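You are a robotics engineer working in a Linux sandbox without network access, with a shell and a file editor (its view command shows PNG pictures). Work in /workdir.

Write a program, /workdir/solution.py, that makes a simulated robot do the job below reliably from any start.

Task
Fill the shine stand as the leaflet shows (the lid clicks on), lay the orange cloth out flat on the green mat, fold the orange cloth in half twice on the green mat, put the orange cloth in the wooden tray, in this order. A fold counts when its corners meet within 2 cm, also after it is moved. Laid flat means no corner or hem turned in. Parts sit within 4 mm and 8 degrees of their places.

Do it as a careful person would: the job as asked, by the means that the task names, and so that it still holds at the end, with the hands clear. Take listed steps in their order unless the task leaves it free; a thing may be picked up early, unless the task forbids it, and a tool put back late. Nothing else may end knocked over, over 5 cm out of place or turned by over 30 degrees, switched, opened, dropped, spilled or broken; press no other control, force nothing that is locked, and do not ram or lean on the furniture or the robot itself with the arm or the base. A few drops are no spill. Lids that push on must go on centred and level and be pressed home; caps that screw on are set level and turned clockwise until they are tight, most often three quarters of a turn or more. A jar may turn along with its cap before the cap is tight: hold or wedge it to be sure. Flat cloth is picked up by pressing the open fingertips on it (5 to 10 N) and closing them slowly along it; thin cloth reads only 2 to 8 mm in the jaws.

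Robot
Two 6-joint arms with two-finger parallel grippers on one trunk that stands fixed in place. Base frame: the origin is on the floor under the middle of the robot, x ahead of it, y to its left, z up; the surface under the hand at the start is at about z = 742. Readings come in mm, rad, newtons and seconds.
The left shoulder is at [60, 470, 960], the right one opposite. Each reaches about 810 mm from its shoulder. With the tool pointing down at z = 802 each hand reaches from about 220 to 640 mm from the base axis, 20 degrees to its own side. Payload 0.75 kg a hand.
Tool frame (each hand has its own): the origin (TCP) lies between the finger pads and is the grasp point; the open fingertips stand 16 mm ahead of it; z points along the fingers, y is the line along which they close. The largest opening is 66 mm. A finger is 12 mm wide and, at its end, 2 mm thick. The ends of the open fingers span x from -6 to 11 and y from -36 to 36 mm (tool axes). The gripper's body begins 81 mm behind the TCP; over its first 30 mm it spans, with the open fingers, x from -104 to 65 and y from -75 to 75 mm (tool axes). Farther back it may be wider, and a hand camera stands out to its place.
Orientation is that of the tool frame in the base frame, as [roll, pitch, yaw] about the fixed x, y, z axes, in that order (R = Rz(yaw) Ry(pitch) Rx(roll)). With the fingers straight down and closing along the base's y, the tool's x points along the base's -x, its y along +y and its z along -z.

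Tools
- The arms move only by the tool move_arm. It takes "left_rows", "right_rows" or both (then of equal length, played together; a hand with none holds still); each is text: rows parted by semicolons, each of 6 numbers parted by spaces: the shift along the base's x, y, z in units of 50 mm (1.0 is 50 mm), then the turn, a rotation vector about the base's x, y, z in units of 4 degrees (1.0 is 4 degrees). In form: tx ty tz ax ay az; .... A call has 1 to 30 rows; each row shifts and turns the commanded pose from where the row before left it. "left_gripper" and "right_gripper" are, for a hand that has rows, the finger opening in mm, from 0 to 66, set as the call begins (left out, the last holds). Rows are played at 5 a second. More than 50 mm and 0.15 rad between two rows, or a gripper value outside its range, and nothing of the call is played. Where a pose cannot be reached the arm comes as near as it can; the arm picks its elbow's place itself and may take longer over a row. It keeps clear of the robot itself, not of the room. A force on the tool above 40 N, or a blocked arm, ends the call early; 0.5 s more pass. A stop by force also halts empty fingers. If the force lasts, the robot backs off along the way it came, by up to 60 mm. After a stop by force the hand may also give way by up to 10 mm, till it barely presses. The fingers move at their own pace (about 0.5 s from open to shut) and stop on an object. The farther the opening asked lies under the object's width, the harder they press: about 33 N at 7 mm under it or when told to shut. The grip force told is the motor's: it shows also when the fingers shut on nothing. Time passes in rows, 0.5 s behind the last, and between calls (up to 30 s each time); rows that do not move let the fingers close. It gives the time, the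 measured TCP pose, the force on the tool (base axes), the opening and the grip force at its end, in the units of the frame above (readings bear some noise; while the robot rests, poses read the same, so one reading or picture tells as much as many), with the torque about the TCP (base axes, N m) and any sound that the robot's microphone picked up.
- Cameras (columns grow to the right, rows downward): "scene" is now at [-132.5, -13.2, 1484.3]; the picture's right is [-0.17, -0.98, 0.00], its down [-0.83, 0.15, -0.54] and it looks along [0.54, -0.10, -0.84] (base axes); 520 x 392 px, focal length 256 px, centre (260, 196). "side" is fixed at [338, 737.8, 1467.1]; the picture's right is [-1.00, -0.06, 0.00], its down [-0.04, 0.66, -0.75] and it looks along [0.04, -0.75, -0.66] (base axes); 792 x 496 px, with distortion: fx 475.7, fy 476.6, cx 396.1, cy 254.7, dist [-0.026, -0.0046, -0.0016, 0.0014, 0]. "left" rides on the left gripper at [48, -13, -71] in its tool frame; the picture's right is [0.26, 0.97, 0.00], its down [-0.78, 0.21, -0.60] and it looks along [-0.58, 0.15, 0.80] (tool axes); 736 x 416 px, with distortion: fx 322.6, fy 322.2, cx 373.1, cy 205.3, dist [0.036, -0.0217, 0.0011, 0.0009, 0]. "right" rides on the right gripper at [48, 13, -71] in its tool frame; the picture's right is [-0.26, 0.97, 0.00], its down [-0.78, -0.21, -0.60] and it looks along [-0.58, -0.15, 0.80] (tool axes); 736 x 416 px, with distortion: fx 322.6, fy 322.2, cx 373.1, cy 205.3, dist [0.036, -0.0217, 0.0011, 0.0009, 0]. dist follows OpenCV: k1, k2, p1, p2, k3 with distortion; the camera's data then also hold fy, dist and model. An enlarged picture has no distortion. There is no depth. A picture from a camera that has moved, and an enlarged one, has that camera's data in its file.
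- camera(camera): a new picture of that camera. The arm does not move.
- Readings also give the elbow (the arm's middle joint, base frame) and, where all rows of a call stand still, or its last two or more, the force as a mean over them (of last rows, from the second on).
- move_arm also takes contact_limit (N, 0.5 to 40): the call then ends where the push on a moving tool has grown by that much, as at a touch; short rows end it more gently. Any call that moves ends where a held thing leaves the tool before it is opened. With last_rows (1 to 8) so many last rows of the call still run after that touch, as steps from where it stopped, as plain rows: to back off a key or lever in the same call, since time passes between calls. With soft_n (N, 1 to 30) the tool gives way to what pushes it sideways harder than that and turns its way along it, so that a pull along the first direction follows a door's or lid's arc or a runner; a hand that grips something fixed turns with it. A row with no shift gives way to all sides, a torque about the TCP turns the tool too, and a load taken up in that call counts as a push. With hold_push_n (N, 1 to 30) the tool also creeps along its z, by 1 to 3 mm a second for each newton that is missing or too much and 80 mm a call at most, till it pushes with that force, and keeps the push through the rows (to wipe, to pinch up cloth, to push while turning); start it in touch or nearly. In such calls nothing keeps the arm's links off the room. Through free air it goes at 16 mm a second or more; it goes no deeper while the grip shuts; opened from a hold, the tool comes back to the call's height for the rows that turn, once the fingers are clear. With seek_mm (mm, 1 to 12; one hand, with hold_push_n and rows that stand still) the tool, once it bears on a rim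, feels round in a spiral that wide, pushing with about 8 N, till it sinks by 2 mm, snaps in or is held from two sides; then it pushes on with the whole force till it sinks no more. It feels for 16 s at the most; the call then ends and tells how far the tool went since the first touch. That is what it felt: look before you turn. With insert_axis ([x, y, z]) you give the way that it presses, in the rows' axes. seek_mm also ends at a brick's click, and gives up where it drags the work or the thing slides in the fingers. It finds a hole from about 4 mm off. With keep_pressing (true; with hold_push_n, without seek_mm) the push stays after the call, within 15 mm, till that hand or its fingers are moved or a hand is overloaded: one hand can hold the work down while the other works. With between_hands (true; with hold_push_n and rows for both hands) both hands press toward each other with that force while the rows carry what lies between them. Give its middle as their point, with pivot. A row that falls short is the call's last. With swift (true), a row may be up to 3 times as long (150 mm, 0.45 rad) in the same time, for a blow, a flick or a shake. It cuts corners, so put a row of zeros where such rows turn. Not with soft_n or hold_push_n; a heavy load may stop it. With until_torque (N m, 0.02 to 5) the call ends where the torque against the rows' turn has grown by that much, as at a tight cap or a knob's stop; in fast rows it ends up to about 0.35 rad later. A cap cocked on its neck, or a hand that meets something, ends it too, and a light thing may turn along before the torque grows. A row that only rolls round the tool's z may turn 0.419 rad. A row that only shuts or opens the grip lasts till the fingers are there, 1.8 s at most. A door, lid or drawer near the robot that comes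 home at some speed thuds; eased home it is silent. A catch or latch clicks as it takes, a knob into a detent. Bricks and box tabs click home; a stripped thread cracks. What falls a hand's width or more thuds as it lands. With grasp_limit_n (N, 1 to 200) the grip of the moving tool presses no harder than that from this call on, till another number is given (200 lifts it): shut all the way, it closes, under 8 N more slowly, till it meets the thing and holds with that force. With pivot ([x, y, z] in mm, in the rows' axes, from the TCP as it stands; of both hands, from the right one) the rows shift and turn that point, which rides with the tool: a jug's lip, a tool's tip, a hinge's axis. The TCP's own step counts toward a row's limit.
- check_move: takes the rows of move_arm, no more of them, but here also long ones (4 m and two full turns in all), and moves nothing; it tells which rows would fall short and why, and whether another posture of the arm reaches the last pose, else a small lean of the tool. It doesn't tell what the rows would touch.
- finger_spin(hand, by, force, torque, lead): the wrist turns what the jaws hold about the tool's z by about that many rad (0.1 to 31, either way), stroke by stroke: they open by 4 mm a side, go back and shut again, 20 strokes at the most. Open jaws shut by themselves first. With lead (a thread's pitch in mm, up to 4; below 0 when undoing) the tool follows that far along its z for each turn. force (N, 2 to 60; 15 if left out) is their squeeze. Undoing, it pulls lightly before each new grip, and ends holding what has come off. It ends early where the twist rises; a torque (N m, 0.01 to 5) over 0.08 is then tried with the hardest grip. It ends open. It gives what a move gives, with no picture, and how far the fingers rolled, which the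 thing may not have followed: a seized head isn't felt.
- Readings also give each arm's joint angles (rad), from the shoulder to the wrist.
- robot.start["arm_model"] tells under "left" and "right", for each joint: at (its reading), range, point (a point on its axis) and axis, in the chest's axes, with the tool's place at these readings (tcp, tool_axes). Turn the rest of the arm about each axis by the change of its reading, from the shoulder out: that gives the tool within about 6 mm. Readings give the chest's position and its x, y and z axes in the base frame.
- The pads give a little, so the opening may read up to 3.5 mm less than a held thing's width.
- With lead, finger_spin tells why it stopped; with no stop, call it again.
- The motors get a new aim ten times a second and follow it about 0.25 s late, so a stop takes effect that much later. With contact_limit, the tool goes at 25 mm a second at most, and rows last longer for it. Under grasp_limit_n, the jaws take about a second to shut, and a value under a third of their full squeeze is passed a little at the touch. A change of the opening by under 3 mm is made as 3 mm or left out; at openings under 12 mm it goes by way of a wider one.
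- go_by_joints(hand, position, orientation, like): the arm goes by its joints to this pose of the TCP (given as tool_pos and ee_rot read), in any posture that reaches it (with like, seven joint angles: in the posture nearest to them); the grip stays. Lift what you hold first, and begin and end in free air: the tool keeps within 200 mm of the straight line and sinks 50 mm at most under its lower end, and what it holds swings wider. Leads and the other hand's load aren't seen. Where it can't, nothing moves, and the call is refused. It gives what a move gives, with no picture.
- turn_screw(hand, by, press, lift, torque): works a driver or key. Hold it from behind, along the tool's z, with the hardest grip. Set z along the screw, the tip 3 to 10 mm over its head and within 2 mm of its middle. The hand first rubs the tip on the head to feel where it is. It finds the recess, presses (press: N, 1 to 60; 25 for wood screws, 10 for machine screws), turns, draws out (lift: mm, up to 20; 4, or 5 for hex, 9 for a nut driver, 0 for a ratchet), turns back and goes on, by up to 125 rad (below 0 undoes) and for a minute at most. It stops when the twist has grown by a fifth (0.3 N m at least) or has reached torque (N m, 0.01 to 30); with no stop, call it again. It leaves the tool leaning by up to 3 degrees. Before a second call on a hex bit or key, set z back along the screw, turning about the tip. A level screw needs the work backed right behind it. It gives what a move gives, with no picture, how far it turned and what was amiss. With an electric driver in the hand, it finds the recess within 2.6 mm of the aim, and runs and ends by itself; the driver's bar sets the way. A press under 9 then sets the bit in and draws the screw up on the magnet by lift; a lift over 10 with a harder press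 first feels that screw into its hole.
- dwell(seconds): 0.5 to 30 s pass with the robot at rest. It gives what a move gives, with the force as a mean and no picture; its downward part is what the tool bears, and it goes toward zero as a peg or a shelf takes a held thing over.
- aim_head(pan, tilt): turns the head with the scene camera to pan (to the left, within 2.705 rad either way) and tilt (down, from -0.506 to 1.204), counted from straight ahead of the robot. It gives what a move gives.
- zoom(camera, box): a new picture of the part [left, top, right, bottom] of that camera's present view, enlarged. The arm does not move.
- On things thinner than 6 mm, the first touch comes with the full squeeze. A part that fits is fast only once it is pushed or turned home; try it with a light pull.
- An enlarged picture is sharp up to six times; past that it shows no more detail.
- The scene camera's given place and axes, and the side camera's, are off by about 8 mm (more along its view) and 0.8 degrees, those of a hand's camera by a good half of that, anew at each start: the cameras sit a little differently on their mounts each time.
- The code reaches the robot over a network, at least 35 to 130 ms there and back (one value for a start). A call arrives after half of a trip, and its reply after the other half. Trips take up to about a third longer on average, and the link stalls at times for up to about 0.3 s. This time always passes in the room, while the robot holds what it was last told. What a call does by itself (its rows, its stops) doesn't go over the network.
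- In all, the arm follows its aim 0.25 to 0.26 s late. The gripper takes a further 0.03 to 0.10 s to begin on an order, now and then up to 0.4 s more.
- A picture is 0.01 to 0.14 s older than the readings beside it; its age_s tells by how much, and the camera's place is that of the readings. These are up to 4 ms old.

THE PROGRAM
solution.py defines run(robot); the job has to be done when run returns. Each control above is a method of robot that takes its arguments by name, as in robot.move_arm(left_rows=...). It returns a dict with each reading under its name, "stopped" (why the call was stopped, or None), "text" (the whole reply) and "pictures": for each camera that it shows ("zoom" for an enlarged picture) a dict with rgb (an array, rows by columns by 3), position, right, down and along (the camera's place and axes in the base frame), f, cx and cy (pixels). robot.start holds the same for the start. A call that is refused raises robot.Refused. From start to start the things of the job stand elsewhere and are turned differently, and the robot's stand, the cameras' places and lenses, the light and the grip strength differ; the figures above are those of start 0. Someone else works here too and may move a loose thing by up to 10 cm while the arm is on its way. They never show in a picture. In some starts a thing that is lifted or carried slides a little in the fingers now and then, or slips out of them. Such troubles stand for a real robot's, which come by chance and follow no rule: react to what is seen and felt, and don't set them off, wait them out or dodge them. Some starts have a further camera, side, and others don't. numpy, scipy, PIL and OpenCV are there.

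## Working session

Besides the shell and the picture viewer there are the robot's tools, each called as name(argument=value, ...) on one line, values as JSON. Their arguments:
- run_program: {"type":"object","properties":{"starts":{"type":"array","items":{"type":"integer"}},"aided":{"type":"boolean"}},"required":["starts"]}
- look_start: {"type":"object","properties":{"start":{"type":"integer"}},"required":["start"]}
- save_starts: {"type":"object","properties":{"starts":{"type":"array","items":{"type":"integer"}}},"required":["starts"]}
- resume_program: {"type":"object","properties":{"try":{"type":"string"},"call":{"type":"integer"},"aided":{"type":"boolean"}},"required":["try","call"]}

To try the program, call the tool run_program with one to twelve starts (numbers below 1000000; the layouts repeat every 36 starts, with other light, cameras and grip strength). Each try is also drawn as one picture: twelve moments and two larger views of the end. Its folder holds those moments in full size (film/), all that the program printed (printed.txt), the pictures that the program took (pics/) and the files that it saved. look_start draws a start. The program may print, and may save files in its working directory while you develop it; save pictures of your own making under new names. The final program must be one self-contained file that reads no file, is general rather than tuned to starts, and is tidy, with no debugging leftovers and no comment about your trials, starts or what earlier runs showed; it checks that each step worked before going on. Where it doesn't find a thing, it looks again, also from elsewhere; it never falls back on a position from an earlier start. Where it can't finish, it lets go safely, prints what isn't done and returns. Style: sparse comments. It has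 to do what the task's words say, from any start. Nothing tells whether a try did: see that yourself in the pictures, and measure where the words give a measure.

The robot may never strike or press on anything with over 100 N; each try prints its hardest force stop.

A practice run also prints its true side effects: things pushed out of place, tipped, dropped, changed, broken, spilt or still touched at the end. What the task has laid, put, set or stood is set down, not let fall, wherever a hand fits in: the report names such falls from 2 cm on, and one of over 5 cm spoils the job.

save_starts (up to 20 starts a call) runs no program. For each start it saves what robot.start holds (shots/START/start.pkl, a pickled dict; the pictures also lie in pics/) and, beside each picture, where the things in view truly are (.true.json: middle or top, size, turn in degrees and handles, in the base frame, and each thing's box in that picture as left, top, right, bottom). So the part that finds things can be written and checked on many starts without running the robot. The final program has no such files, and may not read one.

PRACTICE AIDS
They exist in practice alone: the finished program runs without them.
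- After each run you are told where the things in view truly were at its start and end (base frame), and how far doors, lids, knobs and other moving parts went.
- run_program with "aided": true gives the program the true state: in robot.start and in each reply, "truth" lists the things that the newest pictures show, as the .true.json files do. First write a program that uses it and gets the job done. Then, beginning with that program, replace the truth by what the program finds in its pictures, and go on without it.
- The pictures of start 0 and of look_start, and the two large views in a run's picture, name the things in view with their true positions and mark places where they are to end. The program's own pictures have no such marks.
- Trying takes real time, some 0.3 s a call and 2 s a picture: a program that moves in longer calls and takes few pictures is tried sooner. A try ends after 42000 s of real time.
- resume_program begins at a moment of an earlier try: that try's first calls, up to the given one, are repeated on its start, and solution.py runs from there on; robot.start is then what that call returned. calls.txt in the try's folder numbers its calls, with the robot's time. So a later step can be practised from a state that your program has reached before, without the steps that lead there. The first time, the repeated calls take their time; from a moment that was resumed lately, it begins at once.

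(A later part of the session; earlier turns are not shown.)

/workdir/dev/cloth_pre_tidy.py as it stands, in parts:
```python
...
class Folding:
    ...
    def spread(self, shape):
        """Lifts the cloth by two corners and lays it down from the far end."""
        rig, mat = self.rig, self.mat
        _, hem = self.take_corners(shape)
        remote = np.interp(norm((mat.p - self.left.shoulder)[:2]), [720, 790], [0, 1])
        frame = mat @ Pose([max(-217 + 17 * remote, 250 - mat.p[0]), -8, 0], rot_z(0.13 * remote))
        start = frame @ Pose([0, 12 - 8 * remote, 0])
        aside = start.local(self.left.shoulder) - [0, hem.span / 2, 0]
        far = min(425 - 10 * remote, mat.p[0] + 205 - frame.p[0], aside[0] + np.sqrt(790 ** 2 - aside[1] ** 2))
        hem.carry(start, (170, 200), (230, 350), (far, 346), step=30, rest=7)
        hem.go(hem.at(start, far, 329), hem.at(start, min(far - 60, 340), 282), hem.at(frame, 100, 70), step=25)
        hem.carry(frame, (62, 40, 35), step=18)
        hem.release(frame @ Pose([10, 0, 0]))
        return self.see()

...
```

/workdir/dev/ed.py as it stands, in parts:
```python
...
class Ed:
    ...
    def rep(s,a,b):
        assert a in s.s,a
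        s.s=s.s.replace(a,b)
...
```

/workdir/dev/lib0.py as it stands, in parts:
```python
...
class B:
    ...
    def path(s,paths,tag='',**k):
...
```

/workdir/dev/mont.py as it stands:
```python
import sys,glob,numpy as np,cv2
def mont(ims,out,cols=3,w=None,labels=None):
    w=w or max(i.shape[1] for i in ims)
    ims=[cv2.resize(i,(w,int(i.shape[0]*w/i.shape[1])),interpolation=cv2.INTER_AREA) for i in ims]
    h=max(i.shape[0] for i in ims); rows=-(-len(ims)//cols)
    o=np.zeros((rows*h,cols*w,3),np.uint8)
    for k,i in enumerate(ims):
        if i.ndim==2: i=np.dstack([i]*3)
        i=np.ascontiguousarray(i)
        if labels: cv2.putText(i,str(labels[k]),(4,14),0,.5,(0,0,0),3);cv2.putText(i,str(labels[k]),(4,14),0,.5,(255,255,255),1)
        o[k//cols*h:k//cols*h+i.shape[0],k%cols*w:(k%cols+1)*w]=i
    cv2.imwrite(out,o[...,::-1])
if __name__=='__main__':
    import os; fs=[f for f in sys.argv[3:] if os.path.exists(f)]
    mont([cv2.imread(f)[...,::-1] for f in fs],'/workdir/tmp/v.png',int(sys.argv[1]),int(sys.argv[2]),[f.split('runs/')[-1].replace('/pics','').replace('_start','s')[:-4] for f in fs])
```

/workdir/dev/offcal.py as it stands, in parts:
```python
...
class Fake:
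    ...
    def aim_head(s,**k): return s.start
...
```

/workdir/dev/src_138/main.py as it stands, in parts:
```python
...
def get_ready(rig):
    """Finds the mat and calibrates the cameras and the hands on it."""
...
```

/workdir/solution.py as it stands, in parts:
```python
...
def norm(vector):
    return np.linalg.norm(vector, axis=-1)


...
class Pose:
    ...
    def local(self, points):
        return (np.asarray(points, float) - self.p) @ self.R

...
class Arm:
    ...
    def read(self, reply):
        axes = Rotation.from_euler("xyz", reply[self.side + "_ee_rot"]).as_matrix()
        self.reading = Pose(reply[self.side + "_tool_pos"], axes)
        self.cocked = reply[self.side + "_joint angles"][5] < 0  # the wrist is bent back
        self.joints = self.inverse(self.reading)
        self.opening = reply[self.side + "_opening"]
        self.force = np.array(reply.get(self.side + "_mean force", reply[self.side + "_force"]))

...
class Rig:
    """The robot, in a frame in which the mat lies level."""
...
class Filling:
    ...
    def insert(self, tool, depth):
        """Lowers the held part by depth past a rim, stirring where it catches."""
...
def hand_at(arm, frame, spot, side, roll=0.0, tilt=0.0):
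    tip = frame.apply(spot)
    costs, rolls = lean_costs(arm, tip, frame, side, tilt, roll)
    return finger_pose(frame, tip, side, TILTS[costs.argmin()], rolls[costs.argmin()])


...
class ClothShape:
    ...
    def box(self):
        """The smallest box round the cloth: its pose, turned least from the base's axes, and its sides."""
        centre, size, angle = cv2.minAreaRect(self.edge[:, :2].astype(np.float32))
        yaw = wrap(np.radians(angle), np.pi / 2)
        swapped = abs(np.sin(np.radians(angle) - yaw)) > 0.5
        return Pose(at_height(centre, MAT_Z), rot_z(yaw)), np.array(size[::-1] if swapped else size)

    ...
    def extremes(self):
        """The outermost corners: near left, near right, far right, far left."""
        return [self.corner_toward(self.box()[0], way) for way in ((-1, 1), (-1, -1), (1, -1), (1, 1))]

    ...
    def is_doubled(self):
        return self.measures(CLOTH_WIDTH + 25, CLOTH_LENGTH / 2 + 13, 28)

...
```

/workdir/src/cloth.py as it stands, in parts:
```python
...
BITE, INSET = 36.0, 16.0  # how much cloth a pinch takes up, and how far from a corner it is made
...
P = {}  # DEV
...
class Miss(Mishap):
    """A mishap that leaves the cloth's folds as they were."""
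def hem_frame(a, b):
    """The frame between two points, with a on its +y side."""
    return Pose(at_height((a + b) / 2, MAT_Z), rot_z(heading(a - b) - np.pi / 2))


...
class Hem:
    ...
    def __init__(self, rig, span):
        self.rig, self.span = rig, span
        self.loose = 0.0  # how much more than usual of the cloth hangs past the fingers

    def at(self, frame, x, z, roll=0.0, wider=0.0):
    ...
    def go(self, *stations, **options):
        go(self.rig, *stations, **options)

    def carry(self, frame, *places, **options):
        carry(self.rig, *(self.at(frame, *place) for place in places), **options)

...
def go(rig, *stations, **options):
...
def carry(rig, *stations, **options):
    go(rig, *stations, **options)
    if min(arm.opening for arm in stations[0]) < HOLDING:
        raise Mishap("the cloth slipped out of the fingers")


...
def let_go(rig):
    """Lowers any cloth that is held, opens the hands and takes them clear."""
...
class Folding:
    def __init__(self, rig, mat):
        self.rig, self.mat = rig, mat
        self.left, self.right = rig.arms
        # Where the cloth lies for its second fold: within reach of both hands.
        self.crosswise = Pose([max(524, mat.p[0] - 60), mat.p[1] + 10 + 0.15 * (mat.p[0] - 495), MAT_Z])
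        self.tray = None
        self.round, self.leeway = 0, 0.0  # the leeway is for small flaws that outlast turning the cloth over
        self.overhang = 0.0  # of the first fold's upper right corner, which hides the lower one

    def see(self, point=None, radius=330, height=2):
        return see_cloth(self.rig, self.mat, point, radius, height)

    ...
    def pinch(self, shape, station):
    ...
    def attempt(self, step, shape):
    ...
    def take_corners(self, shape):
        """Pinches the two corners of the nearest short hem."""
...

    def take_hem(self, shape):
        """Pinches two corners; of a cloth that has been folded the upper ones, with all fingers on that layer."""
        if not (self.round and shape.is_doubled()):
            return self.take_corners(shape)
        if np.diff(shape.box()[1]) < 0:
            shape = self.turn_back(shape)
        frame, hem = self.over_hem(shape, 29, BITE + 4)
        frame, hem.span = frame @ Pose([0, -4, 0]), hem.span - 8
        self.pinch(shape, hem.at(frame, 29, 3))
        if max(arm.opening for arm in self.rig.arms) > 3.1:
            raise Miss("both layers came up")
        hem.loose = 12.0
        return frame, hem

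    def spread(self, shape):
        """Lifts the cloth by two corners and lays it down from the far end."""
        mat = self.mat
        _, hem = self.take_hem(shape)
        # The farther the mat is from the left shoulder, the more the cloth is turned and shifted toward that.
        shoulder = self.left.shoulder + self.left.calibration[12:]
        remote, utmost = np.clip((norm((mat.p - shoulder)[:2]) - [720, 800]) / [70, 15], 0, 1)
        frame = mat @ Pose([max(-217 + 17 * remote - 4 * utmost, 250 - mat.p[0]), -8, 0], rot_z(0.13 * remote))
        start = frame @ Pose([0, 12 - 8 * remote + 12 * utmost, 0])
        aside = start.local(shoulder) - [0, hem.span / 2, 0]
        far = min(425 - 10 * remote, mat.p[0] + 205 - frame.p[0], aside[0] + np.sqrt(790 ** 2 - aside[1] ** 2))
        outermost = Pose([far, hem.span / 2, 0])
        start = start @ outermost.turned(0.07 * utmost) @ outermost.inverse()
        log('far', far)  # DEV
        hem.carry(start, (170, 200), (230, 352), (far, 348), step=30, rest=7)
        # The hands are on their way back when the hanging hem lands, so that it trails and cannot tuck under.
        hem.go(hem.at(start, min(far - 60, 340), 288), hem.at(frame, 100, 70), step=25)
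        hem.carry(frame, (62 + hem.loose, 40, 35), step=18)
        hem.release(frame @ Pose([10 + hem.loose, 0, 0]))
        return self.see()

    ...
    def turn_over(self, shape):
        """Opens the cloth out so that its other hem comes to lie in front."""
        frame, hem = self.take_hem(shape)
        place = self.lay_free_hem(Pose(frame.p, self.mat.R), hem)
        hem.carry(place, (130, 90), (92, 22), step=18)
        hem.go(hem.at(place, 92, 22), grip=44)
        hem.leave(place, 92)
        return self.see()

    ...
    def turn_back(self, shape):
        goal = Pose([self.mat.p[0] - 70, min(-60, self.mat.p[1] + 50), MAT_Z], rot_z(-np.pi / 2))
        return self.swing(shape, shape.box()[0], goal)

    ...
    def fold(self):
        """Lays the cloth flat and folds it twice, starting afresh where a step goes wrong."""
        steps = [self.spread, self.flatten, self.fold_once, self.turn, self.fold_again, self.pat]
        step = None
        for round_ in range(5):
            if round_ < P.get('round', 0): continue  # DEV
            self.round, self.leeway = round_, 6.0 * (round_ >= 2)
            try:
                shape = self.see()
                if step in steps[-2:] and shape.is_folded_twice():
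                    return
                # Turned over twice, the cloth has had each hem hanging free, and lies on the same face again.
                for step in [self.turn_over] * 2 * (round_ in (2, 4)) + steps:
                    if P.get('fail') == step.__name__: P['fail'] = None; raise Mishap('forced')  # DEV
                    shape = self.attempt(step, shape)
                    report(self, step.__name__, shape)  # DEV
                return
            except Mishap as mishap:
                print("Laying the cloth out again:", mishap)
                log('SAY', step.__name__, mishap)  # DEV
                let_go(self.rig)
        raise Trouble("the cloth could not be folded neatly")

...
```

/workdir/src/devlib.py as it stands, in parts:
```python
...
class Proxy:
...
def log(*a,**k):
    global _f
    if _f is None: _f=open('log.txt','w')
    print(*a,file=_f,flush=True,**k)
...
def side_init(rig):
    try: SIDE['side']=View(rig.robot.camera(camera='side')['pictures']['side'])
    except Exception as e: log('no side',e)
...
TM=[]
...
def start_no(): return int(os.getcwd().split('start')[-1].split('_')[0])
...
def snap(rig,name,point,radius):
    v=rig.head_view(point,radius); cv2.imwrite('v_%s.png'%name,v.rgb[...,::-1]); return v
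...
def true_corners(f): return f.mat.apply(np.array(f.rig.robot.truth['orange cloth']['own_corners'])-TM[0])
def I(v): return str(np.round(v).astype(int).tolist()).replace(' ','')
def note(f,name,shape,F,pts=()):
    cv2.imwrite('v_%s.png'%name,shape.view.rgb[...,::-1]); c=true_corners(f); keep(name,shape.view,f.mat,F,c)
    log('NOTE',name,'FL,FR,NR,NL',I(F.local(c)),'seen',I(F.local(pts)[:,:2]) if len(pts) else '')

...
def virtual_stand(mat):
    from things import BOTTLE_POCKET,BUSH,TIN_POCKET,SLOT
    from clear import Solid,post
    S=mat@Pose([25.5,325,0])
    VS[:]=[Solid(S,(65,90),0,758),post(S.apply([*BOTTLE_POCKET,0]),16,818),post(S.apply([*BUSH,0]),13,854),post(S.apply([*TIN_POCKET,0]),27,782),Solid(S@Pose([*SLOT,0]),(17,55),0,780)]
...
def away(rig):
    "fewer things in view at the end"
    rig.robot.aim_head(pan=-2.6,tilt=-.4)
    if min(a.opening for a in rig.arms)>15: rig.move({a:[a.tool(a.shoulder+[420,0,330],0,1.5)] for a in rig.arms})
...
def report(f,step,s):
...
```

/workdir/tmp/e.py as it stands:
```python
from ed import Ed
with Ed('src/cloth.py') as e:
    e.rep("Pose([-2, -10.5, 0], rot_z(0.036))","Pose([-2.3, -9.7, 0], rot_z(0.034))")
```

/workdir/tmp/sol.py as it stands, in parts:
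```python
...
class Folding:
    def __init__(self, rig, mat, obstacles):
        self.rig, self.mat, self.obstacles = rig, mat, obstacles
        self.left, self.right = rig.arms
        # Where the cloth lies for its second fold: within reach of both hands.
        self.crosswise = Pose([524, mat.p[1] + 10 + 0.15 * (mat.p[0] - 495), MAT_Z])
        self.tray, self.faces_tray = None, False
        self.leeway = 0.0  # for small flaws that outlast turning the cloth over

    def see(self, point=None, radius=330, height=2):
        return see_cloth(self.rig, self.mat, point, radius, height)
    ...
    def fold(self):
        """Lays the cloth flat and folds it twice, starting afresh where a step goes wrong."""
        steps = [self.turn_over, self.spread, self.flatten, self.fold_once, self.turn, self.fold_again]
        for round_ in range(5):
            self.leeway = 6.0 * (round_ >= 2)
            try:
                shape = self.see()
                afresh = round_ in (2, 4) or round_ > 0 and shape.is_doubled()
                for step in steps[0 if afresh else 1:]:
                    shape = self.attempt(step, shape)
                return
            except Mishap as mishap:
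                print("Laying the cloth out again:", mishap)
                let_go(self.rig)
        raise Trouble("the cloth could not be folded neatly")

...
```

```bash
cd /workdir; cat src/pair.py src/main.py; ls dev/stub_* dev/res_*; cat dev/res_stow.py
```

```text
from core import *
from clear import *

# ---------------------------------------------------------------- two hands on one hem

TILTS, ROLLS = np.radians(np.arange(-78, 79, 2.0)), np.radians(np.arange(-78, 79, 2.0))


def lean_costs(arm, tip, frame, side, tilt, roll):
    """For each tilt along the hem, the cost of the best lean across it with which the arm reaches tip."""
    tilts, rolls = np.meshgrid(TILTS, ROLLS, indexing="ij")
    back = np.stack([np.cos(tilts) * np.sin(rolls), np.sin(tilts), np.cos(tilts) * np.cos(rolls)], -1) @ frame.R.T
    excess = arm.overreach(tip + (HAND + FINGERTIP[2]) * back, -back)
    level = 400 if tip[2] < MAT_Z + 8 else 1
    weights = (1, level) if side % 2 else (level, 1)
    cost = weights[0] * (tilts - tilt) ** 2 + weights[1] * (rolls - roll) ** 2 + 10 * excess
    return cost.min(1), ROLLS[cost.argmin(1)]


def finger_pose(frame, tip, side, tilt, roll):
    """The tool with its fingertips at tip and its bracket turned by side right angles from the frame's x."""
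    axes = frame.R @ rot_y(roll) @ rot([-tilt, 0, 0]) @ rot_z(side * np.pi / 2) @ TOOL_DOWN
    return Pose(tip - axes @ FINGERTIP + 6 * abs(axes[2, 0]) * UP, axes)


def hand_at(arm, frame, spot, side, roll=0.0, tilt=0.0):
    tip = frame.apply(spot)
    costs, rolls = lean_costs(arm, tip, frame, side, tilt, roll)
    return finger_pose(frame, tip, side, TILTS[costs.argmin()], rolls[costs.argmin()])


def hands_at(arms, frame, spots, roll=0.0, sides=(1, -1), tilts=(0, 0)):
    """Poses for the hands on the frame's +y and -y side, leaning no more than reach and room ask."""
    tips = frame.apply(spots)
    height = tips[:, 2].min() - MAT_Z
    (first, rolls_a), (second, rolls_b) = (lean_costs(arm, tip, frame, side, tilt, roll)
                                           for arm, tip, side, tilt in zip(arms, tips, sides, tilts))
    a, b = np.meshgrid(TILTS, TILTS, indexing="ij")
    room = norm(tips[0] - tips[1]) * np.cos((a + b) / 2) + np.where(a > b, 90, 220) * (a - b) - 146
    room -= 45 * (sides[0] == sides[1])
    grazing = np.maximum(np.maximum(a, -b) - 0.55 - height / 150, 0)
    i, j = np.unravel_index((first[:, None] + second + 0.02 * np.maximum(-room, 0) + 50 * grazing).argmin(), a.shape)
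    return {arms[0]: finger_pose(frame, tips[0], sides[0], TILTS[i], rolls_a[i]),
            arms[1]: finger_pose(frame, tips[1], sides[1], TILTS[j], rolls_b[j])}
from fill import *
from cloth import *

# ---------------------------------------------------------------- the job

def get_ready(rig):
    """Finds the mat and calibrates the cameras and the hands on it."""
    for arm in rig.arms:
        rig.jump(arm, arm.home)
    mat = find_mat(rig)
    calibrate_hands(rig, mat)
    rig.park()
    return recentre(rig, mat)


def run(robot):
    robot = Proxy(robot)  # DEV
    rig = Rig(robot)
    to_do = ["fill the shine stand", "lay the cloth flat and fold it twice", "put the cloth in the tray"]
    try:
        mat = get_ready(rig)
        TM.append(np.array(robot.truth['green mat']['top'])); side_init(rig)  # DEV
        filling = Filling(rig, mat)
        filling.fill()
        to_do.pop(0)
        rig.obstacles = filling.solids()[1:]
        folding = Folding(rig, mat)
        folding.fold()
        to_do.pop(0)
        folding.put_away()
        print("The job is done.")
        log('DONE')  # DEV
    except (Trouble, robot.Refused) as trouble:
        print("Stopped: %s. Not done: %s." % (trouble, "; ".join(to_do)))
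        log('TROUBLE', trouble)  # DEV
        let_go(rig)
dev/res_stow.py
dev/stub_bush.py
dev/stub_drop.py
dev/stub_drop2.py
dev/stub_jam.py
dev/stub_lid.py
dev/stub_lid2.py
dev/stub_lid3.py
dev/stub_peek.py
dev/stub_redo.py
dev/stub_spread.py
dev/stub_topple.py
dev/stub_topple2.py
import sys; sys.path.insert(0,'/workdir/src')
from cloth import *
def run(robot):
    try:
        rig,mat=resume(robot,'066_start%d/fold2'%start_no()); virtual_stand(mat); f=Folding(rig,mat); s=f.see(None,330,6)
        s=again(f,f.face_tray,s); note(f,'face',s,mat); log('RESULT face',spread(true_corners(f),2)); checkpoint(rig,mat,'face')
        again(f,f.stow,s)
    except Trouble as e: log('TROUBLE',e)
    away(rig)
```

```bash
cd /workdir; for d in runs/142_start*; do echo == $d; grep -E "RESULT f1|REDO|state fold1|TROUBLE|gaps" -A0 $d/log.txt | tr '\n' ';' | cut -c1-420; echo; grep -A3 REDO $d/log.txt | grep -E "shut" | cut -c1-120; done; python3 dev/mont.py 2 640 runs/142_start977/v_fold1.png runs/142_start973/v_fold1.png runs/142_start980/v_fold1.png runs/142_start990/v_fold1.png
```

```text
== runs/142_start968
gaps 1 [[-4,1],[-8,-7]];--;RESULT f1 xy 8 3d 8 [[5, -3, 2], [-6, -4, 0]];state fold1 at call 80;REDO 0;--;TROUBLE the cloth does not lie flat;

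shut 87 l -0.1 -1.6 0.4 F1 -1 12 o3.8 r -1.2 0.1 -0.9 F0 0 11 o4.2
== runs/142_start972
gaps 1 [[-5,0],[14,-17]];--;RESULT f1 xy 15 3d 15 [[1, -8, 2], [7, -13, 2]];state fold1 at call 80;REDO 0;--;TROUBLE both layers came up;

shut 88 l -1.5 -1.5 -0.3 F2 -2 11 o6.1 r 1.0 -0.3 0.3 F-1 -1 11 o7.4
== runs/142_start973
gaps 1 [[-8,2],[6,-16]];--;RESULT f1 xy 11 3d 11 [[4, -7, 2], [3, -10, 1]];state fold1 at call 78;REDO 0;--;gaps 1 [[-6,1],[6,-13]];--;RESULT f1 xy 13 3d 13 [[8, -9, 2], [6, -6, 2]];state fold1 at call 126;REDO 1;--;gaps 1 [[-5,1],[-3,-10]];--;RESULT f1 xy 14 3d 14 [[-5, -12, 1], [-6, -3, 0]];state fold1 at call 172;

shut 86 l -2.3 -1.7 -0.6 F0 -1 10 o3.1 r -0.8 0.1 -0.3 F-2 -1 11 o4.2
shut 134 l 0.3 -1.1 -0.7 F2 -1 10 o4.6 r -1.1 1.5 -0.2 F1 0 11 o4.8
== runs/142_start977
gaps 1 [[-10,3],[3,-12]];--;RESULT f1 xy 11 3d 11 [[8, -6, 2], [3, -7, 0]];state fold1 at call 79;REDO 0;--;TROUBLE both layers came up;

shut 88 l -0.3 0.3 -1.1 F2 -3 10 o2.3 r -0.5 -1.1 -1.1 F-1 0 11 o3.8
== runs/142_start979
gaps 1 [[-3,1],[-3,-9]];--;RESULT f1 xy 13 3d 13 [[12, -4, 2], [-2, -5, 0]];state fold1 at call 80;REDO 0;--;gaps 1 [[-2,-1],[4,-14]];--;RESULT f1 xy 10 3d 16 [[0, -10, -13], [1, -8, 1]];state fold1 at call 129;REDO 1;--;gaps 1 [[-1,1],[1,1]];--;TROUBLE the corners of the first fold do not meet;

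shut 88 l 1.7 -0.8 0.4 F-1 2 10 o2.6 r 0.1 -0.4 0.1 F-1 0 12 o4.0
shut 138 l -2.2 -1.7 -0.1 F-3 2 11 o3.3 r -2.5 0.3 0.1 F-1 -1 13 o2.6
== runs/142_start980
gaps 1 [[-6,2],[2,-16]];--;RESULT f1 xy 11 3d 11 [[7, -6, 2], [4, -9, 1]];state fold1 at call 81;REDO 0;--;TROUBLE both layers came up;

shut 91 l 1.2 -0.3 -0.1 F0 1 9 o3.0 r -0.3 -1.8 -0.4 F-1 0 11 o4.0
== runs/142_start981
gaps 1 [[-5,1],[1,-14]];--;RESULT f1 xy 9 3d 9 [[6, -4, 2], [1, -8, 1]];state fold1 at call 80;REDO 0;--;gaps 1 [[-2,0],[6,-14]];--;RESULT f1 xy 11 3d 11 [[3, -9, 2], [4, -9, 2]];state fold1 at call 131;REDO 1;--;TROUBLE the cloth does not lie flat;

shut 89 l -0.1 -1.4 -1.0 F1 0 9 o3.5 r -1.6 -0.3 -0.8 F-2 -2 12 o4.7
shut 140 l -1.4 0.3 -0.8 F0 0 11 o2.3 r -2.3 0.8 -0.6 F-1 -1 12 o4.7
== runs/142_start990
gaps 1 [[-6,2],[5,-15]];--;RESULT f1 xy 11 3d 11 [[5, -6, 2], [3, -10, 1]];state fold1 at call 79;REDO 0;--;TROUBLE both layers came up;

shut 87 l 0.4 -1.1 -1.2 F0 1 8 o5.4 r -1.6 0.4 -1.1 F0 0 13 o6.3
```

View /workdir/tmp/v.png

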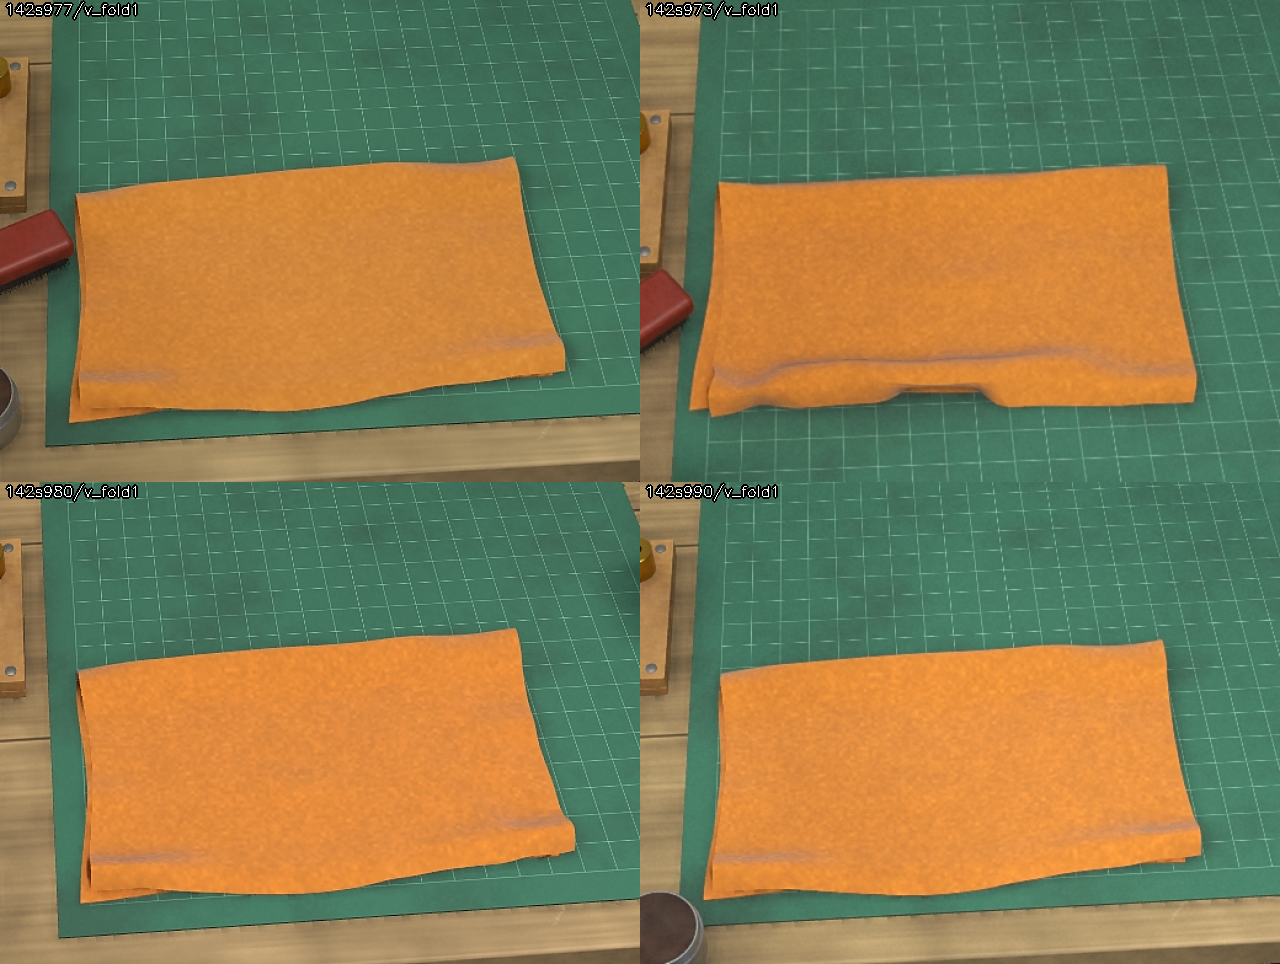

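```bash
cd /workdir; for r in 113 114 115 116 117 118 119 120 121 122 123 124 125 126 127 128 129 130 131 132 133 134 135 136 137 138 139 140 143; do n=0; for d in runs/${r}_start*; do [ -f $d/solution.py ] || continue; [ $(wc -l < $d/solution.py) -gt 1500 ] || continue; n=$((n+1)); p=$(grep -v "^The job is done" $d/printed.txt | tr '\n' '|' | cut -c1-330); [ -n "$p" ] && echo "$(basename $d): $p"; done; [ $n -gt 0 ] && echo "run $r: $n"; done
```

```text
run 113: 12
114_start873: Stopped: the wax tin was not found. Not done: fill the shine stand; lay the cloth flat and fold it twice; put the cloth in the tray.|
114_start876: Laying the cloth out again: the corners did not come up together|
114_start877: Trying again: the pinch missed|
run 114: 12
119_start912: Trying again: only the very hem was caught|Trying again: only the very hem was caught|Laying the cloth out again: the cloth does not lie flat|Laying the cloth out again: the cloth does not lie flat|Laying the cloth out again: the corners did not come up together|Trying again: both layers came up|Trying again: both layers came up
119_start923: Trying again: only the very hem was caught|
run 119: 12
123_start935: Stopped: the tin lid is out of reach. Not done: fill the shine stand; lay the cloth flat and fold it twice; put the cloth in the tray.|
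run 123: 12
130_start952: Laying the cloth out again: the cloth does not lie flat|Laying the cloth out again: the cloth does not lie flat|Laying the cloth out again: the cloth does not lie flat|Laying the cloth out again: the cloth does not lie flat|Trying again: the pinch missed|Laying the cloth out again: the corners of the first fold do not meet|Stopp
run 130: 12
run 138: 12
139_start972: Trying again: the cloth was moved|Trying again: the cloth was moved|Trying again: the cloth was moved|Laying the cloth out again: the cloth was moved|Trying again: the cloth was moved|Trying again: the cloth was moved|Trying again: the cloth was moved|Laying the cloth out again: the cloth was moved|Trying again: the cloth was mo
139_start981: Laying the cloth out again: the corners of the first fold do not meet|Trying again: both layers came up|Trying again: the pinch missed|Trying again: both layers came up|Laying the cloth out again: both layers came up|Trying again: both layers came up|Laying the cloth out again: a move was cut short|Laying the cloth out again: a 
run 139: 12
run 140: 12
run 143: 1
```

```bash
cd /workdir; PYTHONPATH=dev python3 - <<'E'
from ed import Ed
s=open('src/cloth.py').read()
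a=s.index('    def take_hem(self, shape):'); b=s.index('    def spread(self, shape):')
s=s[:a]+'''    def open_out(self, shape):
        """Turns the upper layer of a doubled cloth back by a corner; the hands take turns at catching it alone."""
        if np.diff(shape.box()[1]) < 0:
            shape = self.turn_back(shape)
        side = self.side = -self.side
        arm = self.left if side > 0 else self.right
        left, right = (corner.p for corner in shape.extremes()[:2])
        frame, half = hem_frame(left, right), norm(left - right) / 2

        def at(x, inset, z):
            return {arm: hand_at(arm, frame, [x, side * (half - inset) - 4, z], side)}

        go(self.rig, at(P.get('x', 29), 20, 130), grip=P.get('bite', BITE + 4))
        self.pinch(shape, at(P.get('x', 29), 20, 3))
        log('RESULT layers', arm.side, round(arm.opening, 1), I(frame.local(true_corners(self)))); snap(self.rig, 'p%d' % len(self.rig.robot.calls), shape.centre, 230)  # DEV
        if arm.opening > 3.1:
            raise Miss("both layers came up")
        carry(self.rig, at(80, 30, 110), at(175, 45, 135), at(260, 55, 100), at(290, 60, 30), step=20)
        let_go(self.rig)
        return self.see()

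'''+s[b:]
open('src/cloth.py','w').write(s)
with Ed('src/cloth.py') as e:
    e.rep("        self.loose = 0.0  # how much more than usual of the cloth hangs past the fingers\n","")
    e.rep("_, hem = self.take_hem(shape)","_, hem = self.take_corners(shape)")
    e.rep("frame, hem = self.take_hem(shape)","frame, hem = self.take_corners(shape)")
    e.rep("(62 + hem.loose, 40, 35)","(62, 40, 35)")
    e.rep("Pose([10 + hem.loose, 0, 0])","Pose([10, 0, 0])")
    e.rep("        self.round, self.leeway = 0, 0.0  # the leeway is for small flaws that outlast turning the cloth over\n",
          "        self.leeway = 0.0  # for small flaws that outlast turning the cloth over\n        self.side = -1  # of the hand that last tried for an upper corner\n")
    e.rep("self.round, self.leeway = round_, 6.0 * (round_ >= 2)","self.leeway = 6.0 * (round_ >= 2)")
    e.rep("""                for step in [self.turn_over] * 2 * (round_ in (2, 4)) + steps:
""","""                turns = [self.turn_over] * 2 * (round_ in (2, 4))
                if round_ and shape.is_doubled():
                    turns = [self.open_out, self.turn_over]
                for step in turns + steps:
""")
E
grep -n "self.round\|loose\|take_hem" src/*.py
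cat > dev/stub_redo.py <<'E'
import sys; sys.path.insert(0,'/workdir/src')
from main import *
def run(robot):
    robot=Proxy(robot); rig=Rig(robot)
    try:
        mat=get_ready(rig); TM.append(np.array(robot.truth['green mat']['top'])); side_init(rig); virtual_stand(mat)
        f=Folding(rig,mat); s=f.see()
        for step in (f.spread,f.flatten,f.fold_once):
            s=f.attempt(step,s); report(f,step.__name__,s)
        for k in range(2):
            if (k+start_no())%2: s=f.attempt(f.turn,s); log('turned')
            f.side=-1; s=f.see(); log('REDO',k,s.is_doubled())
            for step in (f.open_out,f.turn_over,f.spread,f.flatten,f.fold_once):
                s=f.attempt(step,s); report(f,step.__name__+str(k)*(step in(f.open_out,f.turn_over)),s)
        log('DONE')
    except Trouble as e: log('TROUBLE',e); note(f,'end',f.see(),mat)
    away(rig); rig.robot.aim_head(pan=-2.6,tilt=-.4)
E
cp dev/stub_redo.py solution.py; sed -n 318,336p src/cloth.py
```

```text
src/fill.py:26:    """A loose part: where the fingertips take it, and its seat and the rim round that on the stand.
src/fill.py:128:        """Finds a loose part on the table or on top of the stand."""
            return {arm: touching(arm, frame.apply(spot), frame.yaw + np.pi / 4)
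                    for arm, spot in zip(rig.arms, ((-122, nearer, 3), (97, 2, 3)))}

        go(rig, raised(on(0), 120), grip=0)
        self.press(shape, on(0), 6)
        drag(rig, [on(part) for part in np.linspace(0, 1, 25)[1:]], 6)
        turned = self.see(goal.p, 230, 3)
        box, sides = turned.box()
        if sides.argmax() != np.abs(goal.R[:, 0]).argmax() or abs(box.yaw) > 0.25:
            raise Mishap("the cloth did not turn")
        return turned

    def turn(self, shape):
        """Turns the folded cloth till its hems lie to the right."""
        left, right = (corner.p for corner in shape.extremes()[:2])
        return self.swing(shape, Pose(left, rot_z(heading(right - left))) @ Pose(HALF_FOLDED), self.crosswise)

    def turn_back(self, shape):
        goal = Pose([self.mat.p[0] - 70, min(-60, self.mat.p[1] + 50), MAT_Z], rot_z(-np.pi / 2))
```

run_program(starts=[972,977,980,990,981,968,961,988], aided=true)

```text
start 972: the program ran to its end; ended at 456 s after 262 calls; force stops 0; side effects: none; picture: runs/145_start972/film.png
truly, at the start (base frame, mm): small wax tin middle [300.0, 303.0, 754.0], turned -103.0 degrees; white lotion bottle middle [324.0, 372.0, 775.0], turned -62.0 degrees; red shine brush middle [318.0, 179.0, 755.0], turned 57.0 degrees; dauber middle [405.0, 330.0, 797.0], turned -90.0 degrees; blue tin lid middle [480.0, 353.0, 745.0], turned -23.0 degrees; orange cloth middle [514.0, -100.0, 753.0], its own corners [[633.0, -42.0, 745.0], [636.0, -200.0, 743.0], [414.0, -211.0, 743.0], [396.0, 55.0, 743.0]], 52% lying open; green mat top [495.0, -100.0, 742.0], turned -90.0 degrees; wooden tray top [465.0, -450.0, 745.0], turned -90.0 degrees; steel shank middle [355.0, 450.0, 762.0],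 turned 0.0 degrees; cork filler middle [460.0, 450.0, 762.0], turned 0.0 degrees; pale heel lift middle [355.0, 541.0, 763.0], turned -90.0 degrees
truly, at the end (base frame, mm): small wax tin middle [300.0, 303.0, 754.0], turned -103.0 degrees; white lotion bottle middle [324.0, 372.0, 775.0], turned -62.0 degrees; red shine brush middle [318.0, 179.0, 755.0], turned 57.0 degrees; blue tin lid middle [480.0, 353.0, 745.0], turned -23.0 degrees; orange cloth middle [385.0, -59.0, 744.0], its own corners [[298.0, 98.0, 743.0], [300.0, -201.0, 744.0], [307.0, -211.0, 746.0], [299.0, 85.0, 745.0]], 52% lying open; green mat top [495.0, -100.0, 742.0], turned -90.0 degrees; wooden tray top [465.0, -450.0, 745.0], turned -90.0 degrees
[ WARN:0@124.674] global loadsave.cpp:1063 imwrite_ Unsupported depth image for selected encoder is fallbacked to CV_8U.

start 977: the program ran to its end; ended at 219 s after 138 calls; force stops 1, the hardest at 45 N; side effects: sh cloth is still touched; picture: runs/145_start977/film.png
truly, at the start (base frame, mm): small wax tin middle [346.0, 110.0, 754.0], turned 154.0 degrees; white lotion bottle middle [350.0, 238.0, 775.0], turned -147.0 degrees; red shine brush middle [446.0, 107.0, 756.0], turned 115.0 degrees; dauber middle [455.0, 280.0, 797.0], turned -90.0 degrees; blue tin lid middle [590.0, 302.0, 745.0], turned -35.0 degrees; orange cloth middle [527.0, -128.0, 753.0], its own corners [[588.0, -10.0, 744.0], [685.0, -136.0, 743.0], [512.0, -275.0, 743.0], [336.0, -83.0, 743.0]], 51% lying open; green mat top [545.0, -150.0, 742.0], turned -90.0 degrees; wooden tray top [515.0, -500.0, 745.0], turned -90.0 degrees; steel shank middle [405.0, 400.0, 762.0], turned 0.0 degrees; wooden tray middle [515.0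, -500.0, 753.0], turned -90.0 degrees; cork filler middle [510.0, 400.0, 762.0], turned 0.0 degrees
truly, at the end (base frame, mm): small wax tin middle [346.0, 110.0, 754.0], turned 154.0 degrees; white lotion bottle middle [350.0, 238.0, 775.0], turned -147.0 degrees; red shine brush middle [446.0, 107.0, 756.0], turned 115.0 degrees; dauber middle [455.0, 280.0, 797.0], turned -90.0 degrees; blue tin lid middle [590.0, 302.0, 745.0], turned -35.0 degrees; orange cloth middle [572.0, -60.0, 751.0], its own corners [[681.0, 37.0, 743.0], [420.0, -76.0, 743.0], [415.0, -74.0, 743.0], [657.0, 65.0, 743.0]], 40% lying open; green mat top [545.0, -150.0, 742.0], turned -90.0 degrees; wooden tray top [515.0, -500.0, 745.0], turned -90.0 degrees; leaflet middle [880.0, 59.0, 873.0], turned -90.0 degrees; cork filler middle [510.0, 400.0, 762.0], turned 0.0 degrees; wooden tray middle [515.0, -500.0, 753.0], turned -90.0 degrees; steel shank middle [405.0, 400.0, 762.0], turned 0.0 degrees
[ WARN:0@116.166] global loadsave.cpp:1063 imwrite_ Unsupported depth image for selected encoder is fallbacked to CV_8U.

start 980: the program ran to its end; ended at 349 s after 210 calls; force stops 0; side effects: sh cloth is still touched; picture: runs/145_start980/film.png
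truly, at the start (base frame, mm): small wax tin middle [295.0, 96.0, 754.0], turned 152.0 degrees; white lotion bottle middle [288.0, 283.0, 775.0], turned -95.0 degrees; red shine brush middle [386.0, 135.0, 755.0], turned 112.0 degrees; dauber middle [405.0, 230.0, 797.0], turned -90.0 degrees; blue tin lid middle [295.0, 211.0, 745.0], turned -87.0 degrees; orange cloth middle [543.0, -166.0, 753.0], its own corners [[643.0, -80.0, 744.0], [688.0, -232.0, 743.0], [471.0, -297.0, 743.0], [381.0, -54.0, 743.0]], 52% lying open; green mat top [495.0, -200.0, 742.0], turned -90.0 degrees; wooden tray top [465.0, -550.0, 745.0], turned -90.0 degrees; steel shank middle [355.0, 350.0, 762.0], turned 0.0 degrees; cork filler middle [460.0, 350.0, 762.0], turned 0.0 degrees
truly, at the end (base frame, mm): small wax tin middle [295.0, 96.0, 754.0], turned 152.0 degrees; white lotion bottle middle [288.0, 283.0, 775.0], turned -95.0 degrees; red shine brush middle [386.0, 135.0, 755.0], turned 112.0 degrees; dauber middle [405.0, 230.0, 797.0], turned -90.0 degrees; blue tin lid middle [295.0, 211.0, 745.0], turned -87.0 degrees; orange cloth middle [480.0, -137.0, 750.0], its own corners [[356.0, 12.0, 743.0], [338.0, -287.0, 746.0], [374.0, -154.0, 744.0], [626.0, -52.0, 786.0]], 61% lying open; green mat top [495.0, -200.0, 742.0], turned -90.0 degrees; wooden tray top [465.0, -550.0, 745.0], turned -90.0 degrees; leaflet middle [829.0, 0.0, 873.0], turned -90.0 degrees; wooden tray middle [465.0, -550.0, 753.0], turned -90.0 degrees; cork filler middle [460.0, 350.0, 762.0], turned 0.0 degrees
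[ WARN:0@113.846] global loadsave.cpp:1063 imwrite_ Unsupported depth image for selected encoder is fallbacked to CV_8U.

start 990: the program ran to its end; ended at 190 s after 124 calls; force stops 1, the hardest at 51 N; side effects: sh cloth is still touched; picture: runs/145_start990/film.png
truly, at the start (base frame, mm): small wax tin middle [309.0, 128.0, 755.0], turned -52.0 degrees; white lotion bottle middle [379.0, 377.0, 775.0], turned -4.0 degrees; red shine brush middle [442.0, 221.0, 755.0], turned -62.0 degrees; dauber middle [455.0, 330.0, 797.0], turned -90.0 degrees; blue tin lid middle [343.0, 265.0, 745.0], turned 143.0 degrees; orange cloth middle [569.0, -108.0, 753.0], its own corners [[666.0, -17.0, 744.0], [716.0, -166.0, 743.0], [504.0, -244.0, 743.0], [402.0, -3.0, 743.0]], 52% lying open; green mat top [545.0, -100.0, 742.0], turned -90.0 degrees; wooden tray top [515.0, -450.0, 745.0], turned -90.0 degrees; steel shank middle [405.0, 450.0, 762.0], turned 0.0 degrees; cork filler middle [510.0, 450.0, 762.0], turned 0.0 degrees; pale heel lift middle [405.0, 541.0, 763.0], turned -90.0 degrees
truly, at the end (base frame, mm): small wax tin middle [309.0, 128.0, 755.0], turned -52.0 degrees; white lotion bottle middle [379.0, 377.0, 775.0], turned -4.0 degrees; red shine brush middle [442.0, 221.0, 755.0], turned -62.0 degrees; dauber middle [455.0, 330.0, 797.0], turned -90.0 degrees; blue tin lid middle [343.0, 265.0, 745.0], turned 143.0 degrees; orange cloth middle [517.0, -15.0, 750.0], its own corners [[635.0, 57.0, 748.0], [383.0, -27.0, 743.0], [391.0, -29.0, 746.0], [616.0, 55.0, 747.0]], 35% lying open; green mat top [545.0, -100.0, 742.0], turned -90.0 degrees; wooden tray top [515.0, -450.0, 745.0], turned -90.0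 degrees; leaflet middle [879.0, 100.0, 873.0], turned -90.0 degrees; cork filler middle [510.0, 450.0, 762.0], turned 0.0 degrees; steel shank middle [405.0, 450.0, 762.0], turned 0.0 degrees; wooden tray middle [515.0, -450.0, 753.0], turned -90.0 degrees
[ WARN:0@107.389] global loadsave.cpp:1063 imwrite_ Unsupported depth image for selected encoder is fallbacked to CV_8U.
Trying again: the pinch missed

start 981: the program ran to its end; ended at 238 s after 150 calls; force stops 0; side effects: none; picture: runs/145_start981/film.png
truly, at the start (base frame, mm): small wax tin middle [344.0, 170.0, 754.0], turned -172.0 degrees; white lotion bottle middle [506.0, 380.0, 775.0], turned -176.0 degrees; red shine brush middle [409.0, 196.0, 755.0], turned -93.0 degrees; dauber middle [405.0, 330.0, 797.0], turned -90.0 degrees; blue tin lid middle [342.0, 270.0, 745.0], turned 82.0 degrees; orange cloth middle [488.0, -37.0, 753.0], its own corners [[560.0, 77.0, 744.0], [645.0, -59.0, 743.0], [465.0, -181.0, 743.0], [301.0, 25.0, 743.0]], 52% lying open; green mat top [495.0, -100.0, 742.0], turned -90.0 degrees; wooden tray top [465.0, -450.0, 745.0], turned -90.0 degrees; steel shank middle [355.0, 450.0, 762.0], turned 0.0 degrees; cork filler middle [460.0, 450.0, 762.0], turned 0.0 degrees; pale heel lift middle [355.0, 541.0, 763.0], turned -90.0 degrees; dark heel lift middle [460.0, 541.0, 763.0], turned -90.0 degrees
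truly, at the end (base frame, mm): small wax tin middle [344.0, 170.0, 754.0], turned -172.0 degrees; white lotion bottle middle [506.0, 380.0, 775.0], turned -176.0 degrees; red shine brush middle [409.0, 196.0, 755.0], turned -93.0 degrees; dauber middle [405.0, 330.0, 797.0], turned -90.0 degrees; orange cloth middle [470.0, -22.0, 753.0], its own corners [[446.0, 79.0, 775.0], [446.0, 14.0, 743.0], [430.0, -199.0, 749.0], [455.0, 73.0, 770.0]], 28% lying open; green mat top [495.0, -100.0, 742.0], turned -90.0 degrees; wooden tray top [465.0, -450.0, 745.0], turned -90.0 degrees
[ WARN:0@132.534] global loadsave.cpp:1063 imwrite_ Unsupported depth image for selected encoder is fallbacked to CV_8U.
Trying again: no two corners of the cloth are in sight
Trying again: no two corners of the cloth are in sight
Trying again: no two corners of the cloth are in sight

start 968: the program ran to its end; ended at 143 s after 91 calls; force stops 0; side effects: sh cloth is still touched; picture: runs/145_start968/film.png
truly, at the start (base frame, mm): small wax tin middle [475.0, 125.0, 754.0], turned 47.0 degrees; white lotion bottle middle [363.0, 171.0, 775.0], turned 76.0 degrees; red shine brush middle [460.0, 213.0, 755.0], turned 163.0 degrees; dauber middle [505.0, 280.0, 797.0], turned -90.0 degrees; blue tin lid middle [611.0, 325.0, 745.0], turned -119.0 degrees; orange cloth middle [557.0, -133.0, 753.0], its own corners [[646.0, -34.0, 744.0], [709.0, -179.0, 743.0], [503.0, -273.0, 743.0], [382.0, -41.0, 743.0]], 52% lying open; green mat top [595.0, -150.0, 742.0], turned -90.0 degrees; wooden tray top [565.0, -500.0, 745.0], turned -90.0 degrees; steel shank middle [455.0, 400.0, 762.0], turned 0.0 degrees; cork filler middle [560.0, 400.0, 762.0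], turned 0.0 degrees; pale heel lift middle [455.0, 491.0, 763.0], turned -90.0 degrees; dark heel lift middle [560.0, 491.0, 763.0], turned -90.0 degrees
truly, at the end (base frame, mm): small wax tin middle [475.0, 125.0, 754.0], turned 47.0 degrees; white lotion bottle middle [363.0, 171.0, 775.0], turned 76.0 degrees; red shine brush middle [460.0, 213.0, 755.0], turned 163.0 degrees; dauber middle [505.0, 280.0, 797.0], turned -90.0 degrees; blue tin lid middle [611.0, 325.0, 745.0], turned -119.0 degrees; orange cloth middle [537.0, -80.0, 751.0], its own corners [[403.0, 62.0, 743.0], [403.0, -231.0, 743.0], [449.0, -75.0, 744.0], [675.0, -2.0, 780.0]], 60% lying open; green mat top [595.0, -150.0, 742.0], turned -90.0 degrees; wooden tray top [565.0, -500.0, 745.0], turned -90.0 degrees; leaflet middle [927.0, 36.0, 873.0], turned -90.0 degrees; wooden tray middle [565.0, -500.0, 753.0], turned -90.0 degrees; cork filler middle [560.0, 400.0, 762.0], turned 0.0 degrees; steel shank middle [455.0, 400.0, 762.0], turned 0.0 degrees
[ WARN:0@121.058] global loadsave.cpp:1063 imwrite_ Unsupported depth image for selected encoder is fallbacked to CV_8U.

start 961: the program ran to its end; ended at 321 s after 188 calls; force stops 0; side effects: none; picture: runs/145_start961/film.png
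truly, at the start (base frame, mm): small wax tin middle [346.0, 109.0, 754.0], turned 102.0 degrees; white lotion bottle middle [346.0, 324.0, 775.0], turned -108.0 degrees; red shine brush middle [435.0, 107.0, 756.0], turned -115.0 degrees; dauber middle [455.0, 280.0, 797.0], turned -90.0 degrees; blue tin lid middle [374.0, 229.0, 745.0], turned 83.0 degrees; orange cloth middle [559.0, -182.0, 752.0], its own corners [[654.0, -90.0, 743.0], [704.0, -241.0, 743.0], [505.0, -317.0, 743.0], [396.0, -73.0, 743.0]], 53% lying open; green mat top [545.0, -150.0, 742.0], turned -90.0 degrees; wooden tray top [515.0, -500.0, 745.0], turned -90.0 degrees; steel shank middle [405.0, 400.0, 762.0], turned 0.0 degrees; cork filler middle [510.0, 400.0, 762.0], turned 0.0 degrees
truly, at the end (base frame, mm): small wax tin middle [346.0, 109.0, 754.0], turned 102.0 degrees; white lotion bottle middle [346.0, 324.0, 775.0], turned -108.0 degrees; red shine brush middle [435.0, 113.0, 756.0], turned -113.0 degrees; dauber middle [455.0, 280.0, 797.0], turned -90.0 degrees; blue tin lid middle [374.0, 229.0, 745.0], turned 83.0 degrees; orange cloth middle [443.0, -88.0, 745.0], its own corners [[363.0, 70.0, 743.0], [356.0, -231.0, 747.0], [365.0, -235.0, 745.0], [388.0, 48.0, 755.0]], 49% lying open; green mat top [545.0, -150.0, 742.0], turned -90.0 degrees; wooden tray top [515.0, -500.0, 745.0], turned -90.0 degrees
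[ WARN:0@113.578] global loadsave.cpp:1063 imwrite_ Unsupported depth image for selected encoder is fallbacked to CV_8U.

start 988: the program ran to its end; ended at 337 s after 197 calls; force stops 0; side effects: sh cloth is still touched; picture: runs/145_start988/film.png
truly, at the start (base frame, mm): small wax tin middle [370.0, 123.0, 754.0], turned -35.0 degrees; white lotion bottle middle [333.0, 211.0, 775.0], turned 98.0 degrees; red shine brush middle [457.0, 164.0, 755.0], turned -83.0 degrees; dauber middle [455.0, 280.0, 797.0], turned -90.0 degrees; blue tin lid middle [340.0, 331.0, 745.0], turned -174.0 degrees; orange cloth middle [585.0, -178.0, 753.0], its own corners [[694.0, -101.0, 744.0], [722.0, -257.0, 743.0], [508.0, -303.0, 743.0], [433.0, -51.0, 743.0]], 52% lying open; green mat top [545.0, -150.0, 742.0], turned -90.0 degrees; wooden tray top [515.0, -500.0, 745.0], turned -90.0 degrees; steel shank middle [405.0, 400.0, 762.0], turned 0.0 degrees; cork filler middle [510.0, 400.0, 762.0], turned 0.0 degrees; pale heel lift middle [405.0, 491.0, 763.0], turned -90.0 degrees; dark heel lift middle [510.0, 491.0, 763.0], turned -90.0 degrees
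truly, at the end (base frame, mm): small wax tin middle [370.0, 123.0, 754.0], turned -35.0 degrees; white lotion bottle middle [333.0, 211.0, 775.0], turned 98.0 degrees; red shine brush middle [457.0, 164.0, 755.0], turned -83.0 degrees; dauber middle [455.0, 280.0, 797.0], turned -90.0 degrees; blue tin lid middle [340.0, 331.0, 745.0], turned -174.0 degrees; orange cloth middle [526.0, -84.0, 752.0], its own corners [[395.0, 65.0, 743.0], [394.0, -236.0, 743.0], [429.0, -104.0, 744.0], [658.0, -4.0, 779.0]], 60% lying open; green mat top [545.0, -150.0, 742.0], turned -90.0 degrees; wooden tray top [515.0, -500.0, 745.0], turned -90.0 degrees; leaflet middle [879.0, 50.0, 873.0], turned -90.0 degrees; wooden tray middle [515.0, -500.0, 753.0], turned -90.0 degrees; cork filler middle [510.0, 400.0, 762.0], turned 0.0 degrees
[ WARN:0@122.229] global loadsave.cpp:1063 imwrite_ Unsupported depth image for selected encoder is fallbacked to CV_8U.
```

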